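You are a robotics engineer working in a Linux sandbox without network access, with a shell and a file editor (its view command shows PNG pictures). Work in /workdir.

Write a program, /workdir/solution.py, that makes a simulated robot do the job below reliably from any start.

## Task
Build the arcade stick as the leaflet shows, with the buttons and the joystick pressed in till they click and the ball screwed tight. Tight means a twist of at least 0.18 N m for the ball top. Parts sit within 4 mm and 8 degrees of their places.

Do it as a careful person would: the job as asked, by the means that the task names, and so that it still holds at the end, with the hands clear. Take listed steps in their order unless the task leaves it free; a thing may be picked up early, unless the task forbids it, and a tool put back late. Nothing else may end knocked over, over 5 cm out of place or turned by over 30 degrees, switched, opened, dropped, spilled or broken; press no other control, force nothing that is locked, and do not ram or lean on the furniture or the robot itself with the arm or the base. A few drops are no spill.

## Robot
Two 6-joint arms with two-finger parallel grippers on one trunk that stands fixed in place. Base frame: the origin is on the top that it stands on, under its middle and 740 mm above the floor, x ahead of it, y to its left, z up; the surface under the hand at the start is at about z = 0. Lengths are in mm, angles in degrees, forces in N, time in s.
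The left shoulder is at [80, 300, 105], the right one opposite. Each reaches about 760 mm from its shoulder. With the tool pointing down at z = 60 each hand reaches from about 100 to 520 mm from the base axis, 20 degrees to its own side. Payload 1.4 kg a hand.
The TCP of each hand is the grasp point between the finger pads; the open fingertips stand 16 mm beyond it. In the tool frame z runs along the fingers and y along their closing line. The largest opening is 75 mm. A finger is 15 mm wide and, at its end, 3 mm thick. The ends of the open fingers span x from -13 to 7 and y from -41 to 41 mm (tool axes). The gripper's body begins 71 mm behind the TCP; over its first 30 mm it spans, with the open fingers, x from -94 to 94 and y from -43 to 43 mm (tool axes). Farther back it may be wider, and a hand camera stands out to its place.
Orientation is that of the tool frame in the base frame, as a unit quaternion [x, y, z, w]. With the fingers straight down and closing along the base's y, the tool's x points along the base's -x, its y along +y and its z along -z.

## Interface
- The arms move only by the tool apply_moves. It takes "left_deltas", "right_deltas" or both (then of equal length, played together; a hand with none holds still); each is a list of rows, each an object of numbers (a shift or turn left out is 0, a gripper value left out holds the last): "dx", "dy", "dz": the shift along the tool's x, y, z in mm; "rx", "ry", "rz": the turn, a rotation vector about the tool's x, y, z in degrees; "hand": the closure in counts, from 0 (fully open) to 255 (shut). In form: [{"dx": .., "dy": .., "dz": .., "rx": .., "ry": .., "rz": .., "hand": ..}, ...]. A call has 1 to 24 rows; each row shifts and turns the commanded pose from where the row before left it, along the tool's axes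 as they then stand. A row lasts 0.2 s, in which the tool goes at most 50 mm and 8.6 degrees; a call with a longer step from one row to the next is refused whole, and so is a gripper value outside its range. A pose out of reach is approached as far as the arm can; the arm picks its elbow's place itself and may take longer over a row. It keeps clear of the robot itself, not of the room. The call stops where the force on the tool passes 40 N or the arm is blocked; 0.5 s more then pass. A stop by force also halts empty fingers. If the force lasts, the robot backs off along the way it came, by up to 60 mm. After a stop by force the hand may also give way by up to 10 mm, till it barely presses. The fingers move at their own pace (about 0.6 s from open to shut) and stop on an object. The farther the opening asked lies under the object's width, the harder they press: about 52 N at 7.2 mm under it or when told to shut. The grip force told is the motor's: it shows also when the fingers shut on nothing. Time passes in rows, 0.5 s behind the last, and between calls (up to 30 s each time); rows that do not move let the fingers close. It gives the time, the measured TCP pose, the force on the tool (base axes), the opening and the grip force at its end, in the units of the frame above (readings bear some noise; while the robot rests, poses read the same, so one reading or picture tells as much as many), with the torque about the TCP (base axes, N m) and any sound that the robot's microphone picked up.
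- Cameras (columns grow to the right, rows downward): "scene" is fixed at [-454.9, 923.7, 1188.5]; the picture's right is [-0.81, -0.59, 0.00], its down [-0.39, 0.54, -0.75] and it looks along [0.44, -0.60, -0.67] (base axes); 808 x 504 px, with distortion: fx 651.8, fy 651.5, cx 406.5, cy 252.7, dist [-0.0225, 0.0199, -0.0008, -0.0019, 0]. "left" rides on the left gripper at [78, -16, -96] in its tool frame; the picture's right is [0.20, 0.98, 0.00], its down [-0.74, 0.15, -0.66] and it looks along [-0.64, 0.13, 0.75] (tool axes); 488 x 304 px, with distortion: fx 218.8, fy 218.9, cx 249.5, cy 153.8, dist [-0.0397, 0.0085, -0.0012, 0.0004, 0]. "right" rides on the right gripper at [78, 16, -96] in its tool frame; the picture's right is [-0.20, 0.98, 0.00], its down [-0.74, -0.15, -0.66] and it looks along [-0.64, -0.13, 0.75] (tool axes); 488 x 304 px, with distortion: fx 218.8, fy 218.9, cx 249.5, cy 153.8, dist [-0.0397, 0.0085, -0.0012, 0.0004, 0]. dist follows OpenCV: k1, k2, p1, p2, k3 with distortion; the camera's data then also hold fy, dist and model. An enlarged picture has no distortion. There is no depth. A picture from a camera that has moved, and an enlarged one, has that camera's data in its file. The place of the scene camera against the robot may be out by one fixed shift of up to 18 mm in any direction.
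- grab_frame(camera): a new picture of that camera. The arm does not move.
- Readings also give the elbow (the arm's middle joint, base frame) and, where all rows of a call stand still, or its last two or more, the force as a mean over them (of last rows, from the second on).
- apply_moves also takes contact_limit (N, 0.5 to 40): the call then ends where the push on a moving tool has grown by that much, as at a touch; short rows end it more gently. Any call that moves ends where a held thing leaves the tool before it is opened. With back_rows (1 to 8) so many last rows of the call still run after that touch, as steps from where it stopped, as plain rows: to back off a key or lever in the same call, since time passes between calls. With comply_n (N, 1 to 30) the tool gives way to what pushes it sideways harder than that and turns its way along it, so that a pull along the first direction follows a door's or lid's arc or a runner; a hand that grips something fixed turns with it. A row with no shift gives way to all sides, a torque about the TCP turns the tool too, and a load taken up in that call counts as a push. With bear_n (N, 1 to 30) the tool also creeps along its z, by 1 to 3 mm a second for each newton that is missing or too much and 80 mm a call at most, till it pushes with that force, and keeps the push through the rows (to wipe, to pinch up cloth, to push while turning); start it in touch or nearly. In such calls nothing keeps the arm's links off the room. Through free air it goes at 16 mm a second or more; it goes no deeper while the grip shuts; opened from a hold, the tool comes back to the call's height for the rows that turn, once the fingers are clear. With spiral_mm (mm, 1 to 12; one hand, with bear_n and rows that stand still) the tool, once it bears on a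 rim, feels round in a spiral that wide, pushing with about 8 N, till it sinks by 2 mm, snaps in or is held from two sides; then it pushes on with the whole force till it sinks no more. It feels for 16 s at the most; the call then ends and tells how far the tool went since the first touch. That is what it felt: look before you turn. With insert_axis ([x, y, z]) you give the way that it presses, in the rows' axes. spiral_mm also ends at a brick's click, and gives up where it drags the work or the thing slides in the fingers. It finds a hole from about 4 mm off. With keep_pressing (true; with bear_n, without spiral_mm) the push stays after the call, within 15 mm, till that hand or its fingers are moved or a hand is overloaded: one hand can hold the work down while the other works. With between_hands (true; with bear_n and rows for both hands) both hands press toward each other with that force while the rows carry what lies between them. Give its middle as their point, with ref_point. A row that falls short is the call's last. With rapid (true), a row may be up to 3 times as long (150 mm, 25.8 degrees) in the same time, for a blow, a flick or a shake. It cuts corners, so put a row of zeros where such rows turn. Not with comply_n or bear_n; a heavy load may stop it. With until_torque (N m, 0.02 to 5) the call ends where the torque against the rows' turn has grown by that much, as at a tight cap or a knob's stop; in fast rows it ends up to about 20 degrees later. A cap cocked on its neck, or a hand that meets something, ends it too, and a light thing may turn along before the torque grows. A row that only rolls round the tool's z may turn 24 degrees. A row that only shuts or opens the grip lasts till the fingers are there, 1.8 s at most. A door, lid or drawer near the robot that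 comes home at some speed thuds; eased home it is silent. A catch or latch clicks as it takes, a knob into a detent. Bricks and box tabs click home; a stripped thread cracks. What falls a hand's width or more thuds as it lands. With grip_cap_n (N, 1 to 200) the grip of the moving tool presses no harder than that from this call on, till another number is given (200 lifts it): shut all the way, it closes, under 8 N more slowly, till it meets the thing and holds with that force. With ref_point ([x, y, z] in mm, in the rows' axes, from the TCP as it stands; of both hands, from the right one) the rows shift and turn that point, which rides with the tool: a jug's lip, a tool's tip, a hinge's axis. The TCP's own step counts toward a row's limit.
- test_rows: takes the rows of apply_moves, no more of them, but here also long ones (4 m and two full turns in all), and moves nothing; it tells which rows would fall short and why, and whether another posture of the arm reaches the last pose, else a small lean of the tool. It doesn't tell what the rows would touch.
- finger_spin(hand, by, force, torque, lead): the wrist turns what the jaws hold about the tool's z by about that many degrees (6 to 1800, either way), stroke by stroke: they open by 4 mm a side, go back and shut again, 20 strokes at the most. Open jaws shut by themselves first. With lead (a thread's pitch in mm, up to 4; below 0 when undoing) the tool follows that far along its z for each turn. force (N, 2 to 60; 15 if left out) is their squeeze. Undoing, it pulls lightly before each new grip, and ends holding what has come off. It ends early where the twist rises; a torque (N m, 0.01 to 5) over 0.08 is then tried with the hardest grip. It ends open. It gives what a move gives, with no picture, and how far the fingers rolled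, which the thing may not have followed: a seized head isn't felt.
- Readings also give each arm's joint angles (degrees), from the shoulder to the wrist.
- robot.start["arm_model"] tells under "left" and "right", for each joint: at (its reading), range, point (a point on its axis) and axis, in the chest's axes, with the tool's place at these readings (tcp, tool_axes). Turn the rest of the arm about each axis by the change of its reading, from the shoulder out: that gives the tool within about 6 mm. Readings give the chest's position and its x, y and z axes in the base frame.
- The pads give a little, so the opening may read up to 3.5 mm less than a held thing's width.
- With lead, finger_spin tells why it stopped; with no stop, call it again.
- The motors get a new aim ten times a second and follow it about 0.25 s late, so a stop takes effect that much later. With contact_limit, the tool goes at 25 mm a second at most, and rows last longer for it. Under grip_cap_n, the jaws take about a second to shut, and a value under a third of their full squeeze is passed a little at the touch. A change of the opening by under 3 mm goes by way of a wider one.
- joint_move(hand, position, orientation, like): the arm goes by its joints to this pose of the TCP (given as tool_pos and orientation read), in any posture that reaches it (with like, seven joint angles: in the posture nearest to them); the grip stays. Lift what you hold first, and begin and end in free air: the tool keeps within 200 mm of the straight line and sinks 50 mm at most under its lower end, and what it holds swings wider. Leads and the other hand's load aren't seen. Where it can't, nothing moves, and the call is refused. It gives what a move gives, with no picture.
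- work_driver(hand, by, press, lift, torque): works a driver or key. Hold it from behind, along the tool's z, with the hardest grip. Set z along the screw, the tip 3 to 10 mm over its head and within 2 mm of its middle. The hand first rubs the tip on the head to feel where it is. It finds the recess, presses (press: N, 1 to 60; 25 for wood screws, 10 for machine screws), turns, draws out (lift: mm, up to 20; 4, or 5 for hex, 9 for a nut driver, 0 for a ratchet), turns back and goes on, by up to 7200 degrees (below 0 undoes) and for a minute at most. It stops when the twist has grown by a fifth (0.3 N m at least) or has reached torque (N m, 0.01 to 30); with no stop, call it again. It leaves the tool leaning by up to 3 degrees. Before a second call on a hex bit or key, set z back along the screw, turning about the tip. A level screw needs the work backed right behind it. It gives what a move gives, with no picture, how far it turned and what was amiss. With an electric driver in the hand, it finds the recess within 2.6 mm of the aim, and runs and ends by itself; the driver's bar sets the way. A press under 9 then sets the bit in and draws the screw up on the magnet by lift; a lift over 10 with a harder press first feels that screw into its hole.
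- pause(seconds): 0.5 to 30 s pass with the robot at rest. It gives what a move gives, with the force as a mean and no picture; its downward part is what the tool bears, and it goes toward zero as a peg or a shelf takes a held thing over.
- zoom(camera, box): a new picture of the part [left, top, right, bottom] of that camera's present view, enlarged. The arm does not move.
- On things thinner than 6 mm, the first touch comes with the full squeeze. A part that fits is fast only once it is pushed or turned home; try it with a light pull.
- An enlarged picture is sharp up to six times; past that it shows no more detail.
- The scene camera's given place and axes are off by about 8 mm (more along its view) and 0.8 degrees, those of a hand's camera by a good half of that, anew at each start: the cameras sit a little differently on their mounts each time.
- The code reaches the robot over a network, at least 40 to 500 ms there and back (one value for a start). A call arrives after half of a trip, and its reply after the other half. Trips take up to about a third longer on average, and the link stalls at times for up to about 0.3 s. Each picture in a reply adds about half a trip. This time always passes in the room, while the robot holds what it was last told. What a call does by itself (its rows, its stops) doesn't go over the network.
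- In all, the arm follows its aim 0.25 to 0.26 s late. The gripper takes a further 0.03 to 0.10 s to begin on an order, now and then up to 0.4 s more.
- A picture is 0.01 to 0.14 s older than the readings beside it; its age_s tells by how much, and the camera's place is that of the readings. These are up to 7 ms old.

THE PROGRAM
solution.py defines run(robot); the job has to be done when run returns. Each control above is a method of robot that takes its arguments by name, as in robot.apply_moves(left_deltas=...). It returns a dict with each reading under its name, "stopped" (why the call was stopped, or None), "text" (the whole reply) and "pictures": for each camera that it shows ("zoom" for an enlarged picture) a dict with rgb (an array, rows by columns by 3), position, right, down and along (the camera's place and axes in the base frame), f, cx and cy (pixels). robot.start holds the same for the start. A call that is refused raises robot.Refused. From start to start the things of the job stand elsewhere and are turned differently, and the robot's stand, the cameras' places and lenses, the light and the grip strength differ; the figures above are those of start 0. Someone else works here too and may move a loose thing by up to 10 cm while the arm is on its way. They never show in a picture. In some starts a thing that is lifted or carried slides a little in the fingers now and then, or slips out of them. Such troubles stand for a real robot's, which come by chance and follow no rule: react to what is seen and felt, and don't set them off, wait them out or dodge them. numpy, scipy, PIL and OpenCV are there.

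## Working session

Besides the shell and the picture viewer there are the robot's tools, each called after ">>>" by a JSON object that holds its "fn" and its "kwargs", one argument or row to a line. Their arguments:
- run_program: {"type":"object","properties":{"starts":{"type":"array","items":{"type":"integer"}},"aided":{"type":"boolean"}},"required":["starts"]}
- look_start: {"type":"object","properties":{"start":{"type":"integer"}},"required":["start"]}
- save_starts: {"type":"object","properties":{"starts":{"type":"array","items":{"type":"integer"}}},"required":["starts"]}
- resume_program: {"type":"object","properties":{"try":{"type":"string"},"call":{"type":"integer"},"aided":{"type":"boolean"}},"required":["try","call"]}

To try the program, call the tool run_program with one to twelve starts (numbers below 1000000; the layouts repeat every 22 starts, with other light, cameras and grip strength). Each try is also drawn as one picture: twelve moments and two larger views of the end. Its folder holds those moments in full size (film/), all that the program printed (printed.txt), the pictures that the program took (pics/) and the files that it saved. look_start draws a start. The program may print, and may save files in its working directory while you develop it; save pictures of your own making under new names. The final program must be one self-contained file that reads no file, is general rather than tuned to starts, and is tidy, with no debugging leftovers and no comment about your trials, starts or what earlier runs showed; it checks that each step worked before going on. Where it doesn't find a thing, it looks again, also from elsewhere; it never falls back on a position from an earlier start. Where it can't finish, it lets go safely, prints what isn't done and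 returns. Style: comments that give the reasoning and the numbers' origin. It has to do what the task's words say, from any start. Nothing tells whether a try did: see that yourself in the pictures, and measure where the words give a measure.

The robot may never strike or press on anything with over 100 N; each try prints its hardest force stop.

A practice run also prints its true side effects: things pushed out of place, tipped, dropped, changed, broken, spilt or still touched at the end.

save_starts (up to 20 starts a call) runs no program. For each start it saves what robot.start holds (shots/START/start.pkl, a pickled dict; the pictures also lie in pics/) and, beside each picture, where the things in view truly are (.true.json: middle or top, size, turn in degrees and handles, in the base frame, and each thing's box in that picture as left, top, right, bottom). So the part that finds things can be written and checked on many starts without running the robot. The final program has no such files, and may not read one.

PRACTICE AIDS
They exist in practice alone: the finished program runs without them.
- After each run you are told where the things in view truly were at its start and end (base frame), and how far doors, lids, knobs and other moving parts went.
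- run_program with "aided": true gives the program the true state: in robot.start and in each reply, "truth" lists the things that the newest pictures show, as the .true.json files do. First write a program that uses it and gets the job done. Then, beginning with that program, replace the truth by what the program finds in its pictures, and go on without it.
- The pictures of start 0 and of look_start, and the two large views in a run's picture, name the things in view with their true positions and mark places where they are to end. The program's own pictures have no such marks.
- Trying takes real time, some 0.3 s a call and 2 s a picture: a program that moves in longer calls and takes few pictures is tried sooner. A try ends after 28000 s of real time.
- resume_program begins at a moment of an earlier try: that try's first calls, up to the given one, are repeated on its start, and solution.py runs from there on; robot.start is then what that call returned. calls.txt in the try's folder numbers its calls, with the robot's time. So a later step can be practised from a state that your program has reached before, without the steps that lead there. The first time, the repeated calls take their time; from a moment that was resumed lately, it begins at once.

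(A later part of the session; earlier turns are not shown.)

View /workdir/start0/pics/000_scene.png

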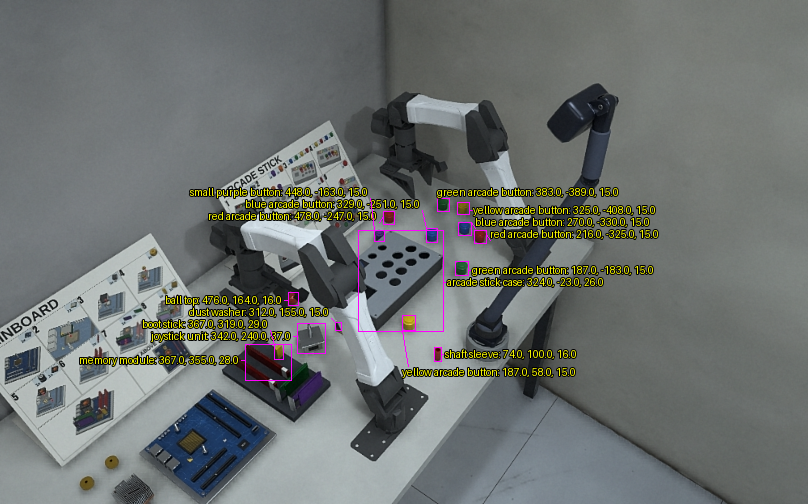

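View /workdir/tmp/lay.png

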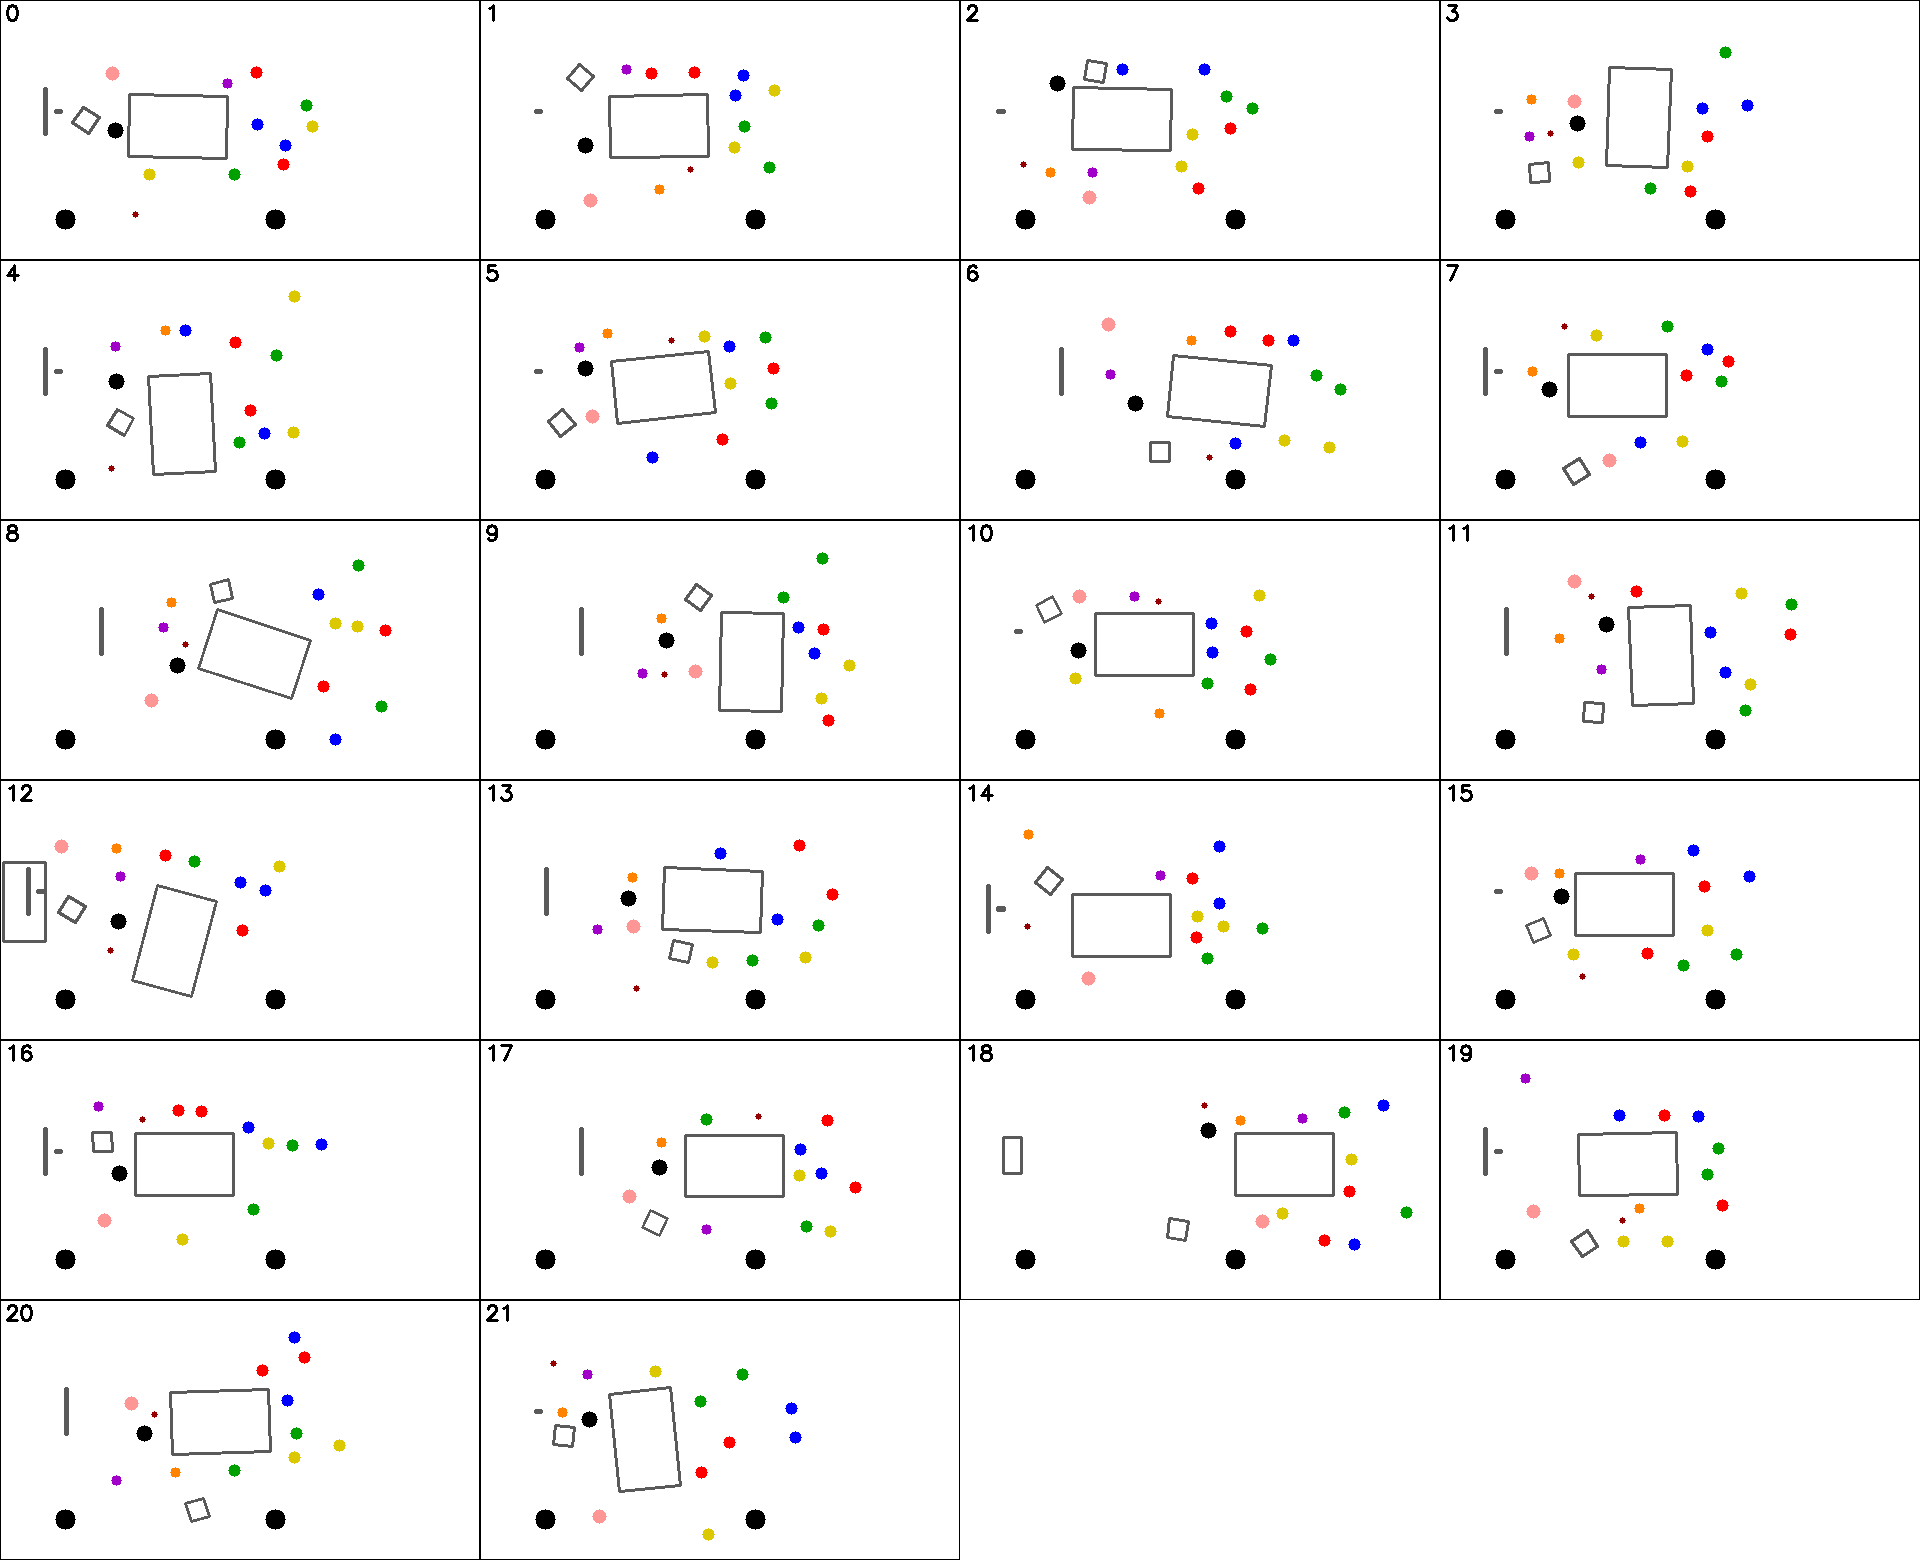

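```bash
cd /workdir; ls runs/017_start1 runs | head -80; tail -60 runs/017_start1/printed.txt; python3 -c "
import pickle
t=pickle.load(open('tmp/truth.pkl','rb'));print(type(t)); 
for x in t[1]: print(x)
"
```

```text
runs:
002_start1
004_start1
005_start11
005_start7
005_start8
006_start1
007_start1
007_start10
007_start15
008_start7
009_start7
010_start2
011_start1
012_start2
013_start1
014_start1
015_start2
015_start23
016_start1
017_start1

runs/017_start1:
calls.txt
ck_0065_seat.bin
ck_0142_seat.bin
ck_0170_seat.bin
ck_0196_seat.bin
ck_0230_seat.bin
ck_0252_seat.bin
ck_0278_seat.bin
ck_0300_seat.bin
ck_0330_seat.bin
ck_0354_seat.bin
ck_0386_seat.bin
ck_0412_seat.bin
ck_0438_seat.bin
ck_0464_ball.bin
ck_0468_seat.bin
film
film.png
log.pkl
pics
printed.txt
solution.py
 641.1 [357] part support 0.82 n 93 moved [-0.12  1.98  0.15  0.48 -0.5   1.09]
opening 7.9 56.2
 650.6 [361] held support 0.82 n 73 moved [ 0.44 -0.19  0.95 -0.63  1.34 -1.12]
 650.6 [361] case support 0.98 n 334 moved [-0.55  1.21  0.53  0.13 -0.24  0.05]
 666.1 [372] trimmed [ 0.08 -0.01 29.78 -0.05 -0.79  0.23] F [-0.11  0.1  -1.61]
 666.1 [373] held support 0.84 n 103 moved [ 1.13  0.22  0.12  0.49 -1.56  0.49]
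 666.1 [373] case support 0.75 n 339 moved [ 0.75  0.84 -0.31  0.22 -0.63  0.55]
 666.1 [373] seen [-0.57 -0.7  30.68 -0.44  0.39  0.22] F [-0.11  0.1  -1.61]
 674.4 [379] trimmed [-0.9   0.58 30.48 -0.19  0.49  0.24] F [ 1.06 -0.83 -0.7 ]
 676.9 [381] entered [-1.52 -0.1  23.55 -1.02 -0.09  0.16] F [-1.09  1.16 -1.46]
tips 37.80642594924651
 679.5 [382] down [-1.62 -0.17  1.78 -0.37  0.13 -0.56] F [ 2.7 -2.3 -1.1]
 681.2 [383] press 6 [-1.15 -0.51  0.41 -0.54  0.07 -0.51] F [-1.2  1.1  3.6]
   [384] apply_moves: heard: snap
 682.9 [384] press 12 [-1.13  0.39 -0.73 -0.41 -0.06 -0.66] F [-1.1  1.6 11. ]
--- dust washer left 3.41 yaw 155 -164 tilt 0
 689.9 [388] part support 1.00 n 48 moved [-0.01  1.18 -0.7  -0.    0.16  0.  ]
opening 37.8 15.7
 700.1 [392] held support 0.93 n 38 moved [ 1.33  0.43  0.68  0.26 -0.05  0.  ]
 700.1 [392] case support 0.92 n 405 moved [-0.67  0.12 -1.33  0.28 -0.28 -0.09]
 715.7 [403] trimmed [ 0.29  0.23 49.34 -0.51  0.12  0.03] F [ 1.55 -1.33 -0.19]
 715.7 [404] held support 0.85 n 51 moved [-0.06  0.09 -0.07 -0.01 -0.55  0.  ]
 715.7 [404] case support 0.97 n 431 moved [ 0.27  0.38 -0.07  0.2   0.04  0.1 ]
 715.7 [404] seen [-0.03 -0.72 48.08  0.27 -0.26 -0.16] F [ 1.55 -1.33 -0.19]
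 721.5 [408] trimmed [-0.37  0.06 47.82  0.57 -0.12 -0.08] F [ 0.21 -0.22 -0.17]
 724.0 [410] entered [-0.88  0.11 40.58  0.09  1.1  -0.17] F [-1.3   0.91 -0.04]
tips -2.8751911293102523
 726.9 [411] down [-1.18 -2.51 27.22 -0.23 -1.57  0.06] F [ 0.4  0.2 10.2]
--- shaft sleeve left 2.38 yaw 93 136 tilt 6
 735.5 [414] part support 0.77 n 24 moved [-0.31  0.61 -1.22 -0.11 -0.05  0.  ]
opening 14.3 56.1
 752.7 [424] held support 1.00 n 20 moved [-0.14  0.1  -1.56  0.1   0.1  -0.  ]
 752.7 [424] case support 0.77 n 371 moved [ 0.23  1.01  0.33  0.04 -0.18  0.2 ]
 765.7 [433] trimmed [-0.25 -0.55 44.4   0.67  0.03 -0.03] F [ 0.15 -0.27  0.24]
 765.7 [434] held support 1.00 n 32 moved [ 0.02  0.12  0.08  0.86  0.99 -0.  ]
 765.7 [434] case support 0.70 n 489 moved [0.23 0.62 0.58 0.04 0.02 0.05]
 765.7 [434] seen [-0.32  0.04 44.2   1.82  0.28  0.11] F [ 0.15 -0.27  0.24]
 765.7 [434] trimmed [-0.32  0.04 44.2   1.82  0.28  0.11] F [ 0.15 -0.27  0.24]
 769.0 [436] entered [-0.24  0.38 37.36  3.03  0.52  0.08] F [-0.96  0.82  0.17]
tips 16.062034369732935
 772.4 [437] down [-0.43  1.3  28.31 -2.12 -0.86  0.17] F [ 1.1  0.6 13.5]
--- ball top left 0.92 yaw 168 136 tilt 6
 778.6 [440] part support 1.00 n 44 moved [ 2.43  1.34 -4.31  0.01 -0.01 -0.  ]
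opening 32.2 55.9
 790.6 [446] held support 0.83 n 30 moved [ 1.38 -0.83 -1.92  0.02 -0.03  0.  ]
 790.6 [446] case support 0.93 n 406 moved [-0.06  1.    0.26  0.15  0.03  0.15]
 805.9 [457] trimmed [-0.17 -0.68 13.    0.26  0.62 -0.12] F [ 0.62 -0.54  0.43]
 805.9 [458] held support 0.78 n 42 moved [-0.47  0.43  1.08 -0.15 -0.05 -0.01]
 805.9 [458] case support 0.83 n 530 moved [-0.33  0.43 -0.03  0.14  0.02 -0.06]
 805.9 [458] seen [-1.09 -0.09 14.38  0.15  0.52  0.08] F [ 0.62 -0.54  0.43]
 811.7 [462] trimmed [ 0.37 -0.22 14.3   0.14  0.2   0.08] F [ 0.75 -0.23 -0.14]
 814.2 [464] entered [0.79 0.07 5.48 0.57 1.54 0.04] F [-0.87  1.36  1.15]
   [465] finger_spin: fingers rolled: 720.0 | strokes: 7
 882.4 [465] spun [  4.93  -1.21 -25.35  -0.63   3.36  15.21] F [-1.86  1.65 -1.86]
   [466] finger_spin: fingers rolled: 720.0 | strokes: 8
 959.9 [466] spun [  0.01  -0.94 -37.83   6.39   0.57 -78.72] F [ 1.96 -2.49  1.13]
   [467] finger_spin: fingers rolled: 500.0 | strokes: 7
1032.3 [467] spun [  1.3   -0.45 -34.91   7.02  -0.22 -85.84] F [ 1.19 -2.23  1.19]
   [468] finger_spin: fingers rolled: 3.0 | strokes: 3 | stopped: the arm has no room for the strokes
1065.5 [468] spun [  -1.4    -1.84  -35.72   10.26    1.24 -121.24] F [-0.4  0.   0.3]
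<class 'dict'>
{'name': 'arcade stick case', 'centre': [325.0, -27.0, 26.0], 'size': [280.0, 176.0, 52.0], 'yaw': -89.0, 'tilt': 0, 'foot_top_z': [0.0, 52.0], 'box': [-1, -6, 42, 59]}
{'name': 'dust washer', 'centre': [271.0, 185.0, 15.0], 'size': [40.0, 40.0, 2.0], 'yaw': -100.0, 'tilt': 0, 'foot_top_z': [14.0, 16.0]}
{'name': 'shaft sleeve', 'centre': [202.0, -115.0, 16.0], 'size': [16.0, 16.0, 31.0], 'yaw': -12.0, 'tilt': 0, 'foot_top_z': [0.0, 31.0]}
{'name': 'joystick unit', 'centre': [464.0, 199.0, 37.0], 'size': [54.0, 54.0, 73.0], 'yaw': -131.0, 'tilt': 0, 'foot_top_z': [0.0, 73.0], 'box': [96, 84, 175, 156]}
{'name': 'ball top', 'centre': [113.0, 170.0, 16.0], 'size': [35.0, 35.0, 32.0], 'yaw': 3.0, 'tilt': 0, 'foot_top_z': [0.0, 32.0]}
{'name': 'red arcade button', 'centre': [477.0, -5.0, 15.0], 'size': [34.0, 34.0, 30.0], 'yaw': -49.0, 'tilt': 0, 'foot_top_z': [0.0, 30.0]}
{'name': 'yellow arcade button', 'centre': [264.0, -240.0, 15.0], 'size': [34.0, 34.0, 30.0], 'yaw': 35.0, 'tilt': 0, 'foot_top_z': [0.0, 30.0]}
{'name': 'green arcade button', 'centre': [323.0, -270.0, 15.0], 'size': [34.0, 34.0, 30.0], 'yaw': 97.0, 'tilt': 0, 'foot_top_z': [0.0, 30.0]}
{'name': 'blue arcade button', 'centre': [471.0, -268.0, 15.0], 'size': [34.0, 34.0, 30.0], 'yaw': 3.0, 'tilt': 0, 'foot_top_z': [0.0, 30.0]}
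{'name': 'green arcade button', 'centre': [206.0, -342.0, 15.0], 'size': [34.0, 34.0, 30.0], 'yaw': -6.0, 'tilt': 0, 'foot_top_z': [0.0, 30.0]}
{'name': 'blue arcade button', 'centre': [413.0, -243.0, 15.0], 'size': [34.0, 34.0, 30.0], 'yaw': 156.0, 'tilt': 0, 'foot_top_z': [0.0, 30.0]}
{'name': 'red arcade button', 'centre': [479.0, -126.0, 15.0], 'size': [34.0, 34.0, 30.0], 'yaw': 96.0, 'tilt': 0, 'foot_top_z': [0.0, 30.0]}
{'name': 'yellow arcade button', 'centre': [426.0, -356.0, 15.0], 'size': [34.0, 34.0, 30.0], 'yaw': -169.0, 'tilt': 0, 'foot_top_z': [0.0, 30.0]}
{'name': 'small orange button', 'centre': [145.0, -28.0, 15.0], 'size': [28.0, 28.0, 30.0], 'yaw': 26.0, 'tilt': 0, 'foot_top_z': [0.0, 30.0]}
{'name': 'small purple button', 'centre': [488.0, 67.0, 15.0], 'size': [28.0, 28.0, 30.0], 'yaw': -170.0, 'tilt': 0, 'foot_top_z': [0.0, 30.0], 'box': [-2, 96, 32, 129]}
{'name': 'boot stick', 'centre': [367.0, 319.0, 29.0], 'size': [18.0, 8.0, 47.0], 'yaw': -90.0, 'tilt': 0, 'foot_top_z': [5.0, 52.0], 'box': [272, 43, 303, 71]}
```

```bash
cd /workdir; python3 - <<'E'
import pickle
s,c=pickle.load(open('runs/017_start1/log.pkl','rb'))
for n,k,r in c:
    if 'snap' in r['text']:
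        print({a:(b if a not in('text','pictures') else '') for a,b in r.items()}); print(r['text']); break
print(c[-2][2]['text'])
print([ (n,k) for n,k,r in c if n=='pause'][:1], [r['text'] for n,k,r in c if n=='pause'][:1])
print(s['arm_model']['left'])
s,c=pickle.load(open('runs/016_start1/log.pkl','rb'))
for i,(n,k,r) in enumerate(c):
    if r['stopped']: print(i,n,r['text'])
E
cp -r src tmp/src_017
```

```text
{'stopped': None, 'text': '', 'time_s': 147.1, 'left_tool_pos': [216.3, 221.5, 177.1], 'left_orientation': [0.215, 0.964, -0.049, 0.149], 'left_force': [0.0, -0.4, 0.3], 'left_torque': [-0.03, 0.0, -0.01], 'left_opening': 75.0, 'left_grasp_force': 0.0, 'left_joint angles': [25.0, -26.4, 0.0, 112.2, 76.3, 88.3, 0.2], 'left_elbow': [-28.1, 340.8, 342.0], 'right_tool_pos': [383.4, -47.2, 76.3], 'right_orientation': [0.793, -0.609, 0.003, -0.007], 'right_force': [-0.6, -0.9, 6.6], 'right_torque': [-0.04, 0.02, 0.04], 'right_opening': 0.0, 'right_grasp_force': 42.7, 'right_joint angles': [43.5, 35.7, 0.0, 68.8, 74.7, 90.3, -61.4], 'right_elbow': [186.1, -180.0, 320.1], "right joints allow a turn about the tool's z of": [190.0, -50.0], 'chest position': [-0.1, -0.1, 105.0], 'chest axes': [[1.0, 0.0, 0.0001], [0.0, 1.0, 0.0], [-0.0001, 0.0, 1.0]], 'heard': 'snap', 'pictures': ''}
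time_s: 147.1
left_tool_pos: [216.3, 221.5, 177.1]
left_orientation: [0.215, 0.964, -0.049, 0.149]
left_force: [0.0, -0.4, 0.3]
left_torque: [-0.03, 0.0, -0.01]
left_opening: 75.0
left_grasp_force: 0.0
left_joint angles: [25.0, -26.4, 0.0, 112.2, 76.3, 88.3, 0.2]
left_elbow: [-28.1, 340.8, 342.0]
right_tool_pos: [383.4, -47.2, 76.3]
right_orientation: [0.793, -0.609, 0.003, -0.007]
right_force: [-0.6, -0.9, 6.6]
right_torque: [-0.04, 0.02, 0.04]
right_opening: 0.0
right_grasp_force: 42.7
right_joint angles: [43.5, 35.7, 0.0, 68.8, 74.7, 90.3, -61.4]
right_elbow: [186.1, -180.0, 320.1]
right joints allow a turn about the tool's z of: [190.0, -50.0]
chest position: [-0.1, -0.1, 105.0]
chest axes: [[1.0, 0.0, 0.0001], [0.0, 1.0, 0.0], [-0.0001, 0.0, 1.0]]
heard: snap
time_s: 1032.3
left_tool_pos: [312.4, 58.4, 73.9]
left_orientation: [0.914, 0.404, -0.021, 0.033]
left_force: [1.7, -2.3, 1.2]
left_mean force: [1.19, -2.23, 1.19]
left_torque: [0.03, 0.01, -0.02]
left_opening: 45.8
left_grasp_force: 0.1
left_joint angles: [49.3, 15.9, 0.0, 97.6, 63.6, 86.6, -83.0]
left_elbow: [120.0, 229.9, 359.1]
right_tool_pos: [232.7, -303.6, 176.4]
right_orientation: [0.009, 0.986, -0.009, 0.166]
right_force: [-0.1, 0.6, 0.4]
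right_mean force: [0.06, 0.04, 0.01]
right_torque: [-0.02, -0.02, 0.01]
right_opening: 0.0
right_grasp_force: 32.1
right_joint angles: [-0.2, -27.9, 0.0, 113.3, 75.5, 91.2, 0.7]
right_elbow: [-43.2, -299.9, 337.9]
chest position: [-0.1, -0.1, 105.0]
chest axes: [[1.0, 0.0, 0.0], [0.0, 1.0, 0.0], [0.0, 0.0, 1.0]]
fingers rolled: 500.0
strokes: 7
[('pause', {'seconds': 0.5})] ['time_s: 116.7\nleft_tool_pos: [215.5, 220.8, 175.5]\nleft_orientation: [0.215, 0.965, -0.049, 0.145]\nleft_force: [0.1, -0.6, -0.8]\nleft_mean force: [0.03, -0.66, -1.21]\nleft_torque: [-0.02, -0.03, 0.05]\nleft_opening: 75.0\nleft_grasp_force: 0.0\nleft_joint angles: [25.2, -26.2, 0.0, 112.5, 76.2, 88.2, 0.3]\nleft_elbow: [-28.1, 340.8, 342.0]\nright_tool_pos: [385.3, -48.4, 87.0]\nright_orientation: [0.791, -0.611, 0.007, -0.006]\nright_force: [-0.9, -1.2, -0.9]\nright_mean force: [-1.14, -1.69, 0.14]\nright_torque: [-0.03, 0.01, -0.01]\nright_opening: 26.0\nright_grasp_force: 56.0\nright_joint angles: [43.4, 35.9, 0.0, 66.0, 77.2, 90.7, -61.2]\nright_elbow: [187.1, -179.9, 318.8]\nchest position: [-0.1, -0.1, 105.0]\nchest axes: [[1.0, 0.0, 0.0], [0.0, 1.0, 0.0], [0.0, 0.0, 1.0]]']
{'at': [0.56, 24.69, 0.0, 76.18, 79.43, 89.41, 0.68], 'range': [[-148.0, 173.0], [-88.0, 118.0], [0.0, 0.0], [2.0, 175.0], [-88.0, 88.0], [2.0, 178.0], [-118.0, 118.0]], 'point': [[60.0, 300.0, -40.9], [80.0, 299.8, 0.0], [80.0, 299.8, 0.0], [190.3, 298.7, 239.9], [442.2, 296.2, 252.6], [481.3, 295.9, 178.4], [441.6, 295.9, 143.3]], 'axis': [[0.0, 0.0, -1.0], [0.0098, 1.0, 0.0], [0.0, 0.0, 0.0], [0.0098, 1.0, 0.0], [0.0098, 1.0, 0.0], [0.9999, -0.0098, -0.0052], [0.0053, 0.0103, 0.9999]], 'slides': [False, False, False, False, False, False, False], 'tcp': [396.9, 294.4, 12.6], 'tool_axes': [[-1.0, -0.0021, 0.0054], [-0.0022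, 0.9999, -0.0103], [-0.0053, -0.0103, -0.9999]]}
30 apply_moves time_s: 158.5
left_tool_pos: [426.3, -45.1, 144.1]
left_orientation: [0.325, 0.92, -0.097, 0.198]
left_force: [2.4, -2.0, 1.7]
left_torque: [-0.05, 0.05, -0.01]
left_opening: 0.0
left_grasp_force: 38.1
left_joint angles: [42.5, 43.5, 0.0, 41.1, 70.1, 88.6, 3.8]
left_elbow: [208.9, 164.1, 297.2]
right_tool_pos: [237.3, -302.5, 176.2]
right_orientation: [0.003, 0.986, -0.006, 0.169]
right_force: [0.0, 1.0, 0.0]
right_torque: [0.02, 0.03, 0.0]
right_opening: 0.0
right_grasp_force: 42.8
right_joint angles: [-0.1, -27.2, 0.0, 113.1, 74.8, 90.7, 0.1]
right_elbow: [-41.0, -300.1, 340.0]
left joints allow a turn about the tool's z of: [120.0, -110.0]
chest position: [-0.1, -0.1, 105.0]
chest axes: [[1.0, 0.0, 0.0], [0.0, 1.0, 0.0], [0.0, 0.0, 1.0]]
heard: thud
stopped in row 12 (left hand): the held thing left the tool; the commanded pose is now the measured one
```

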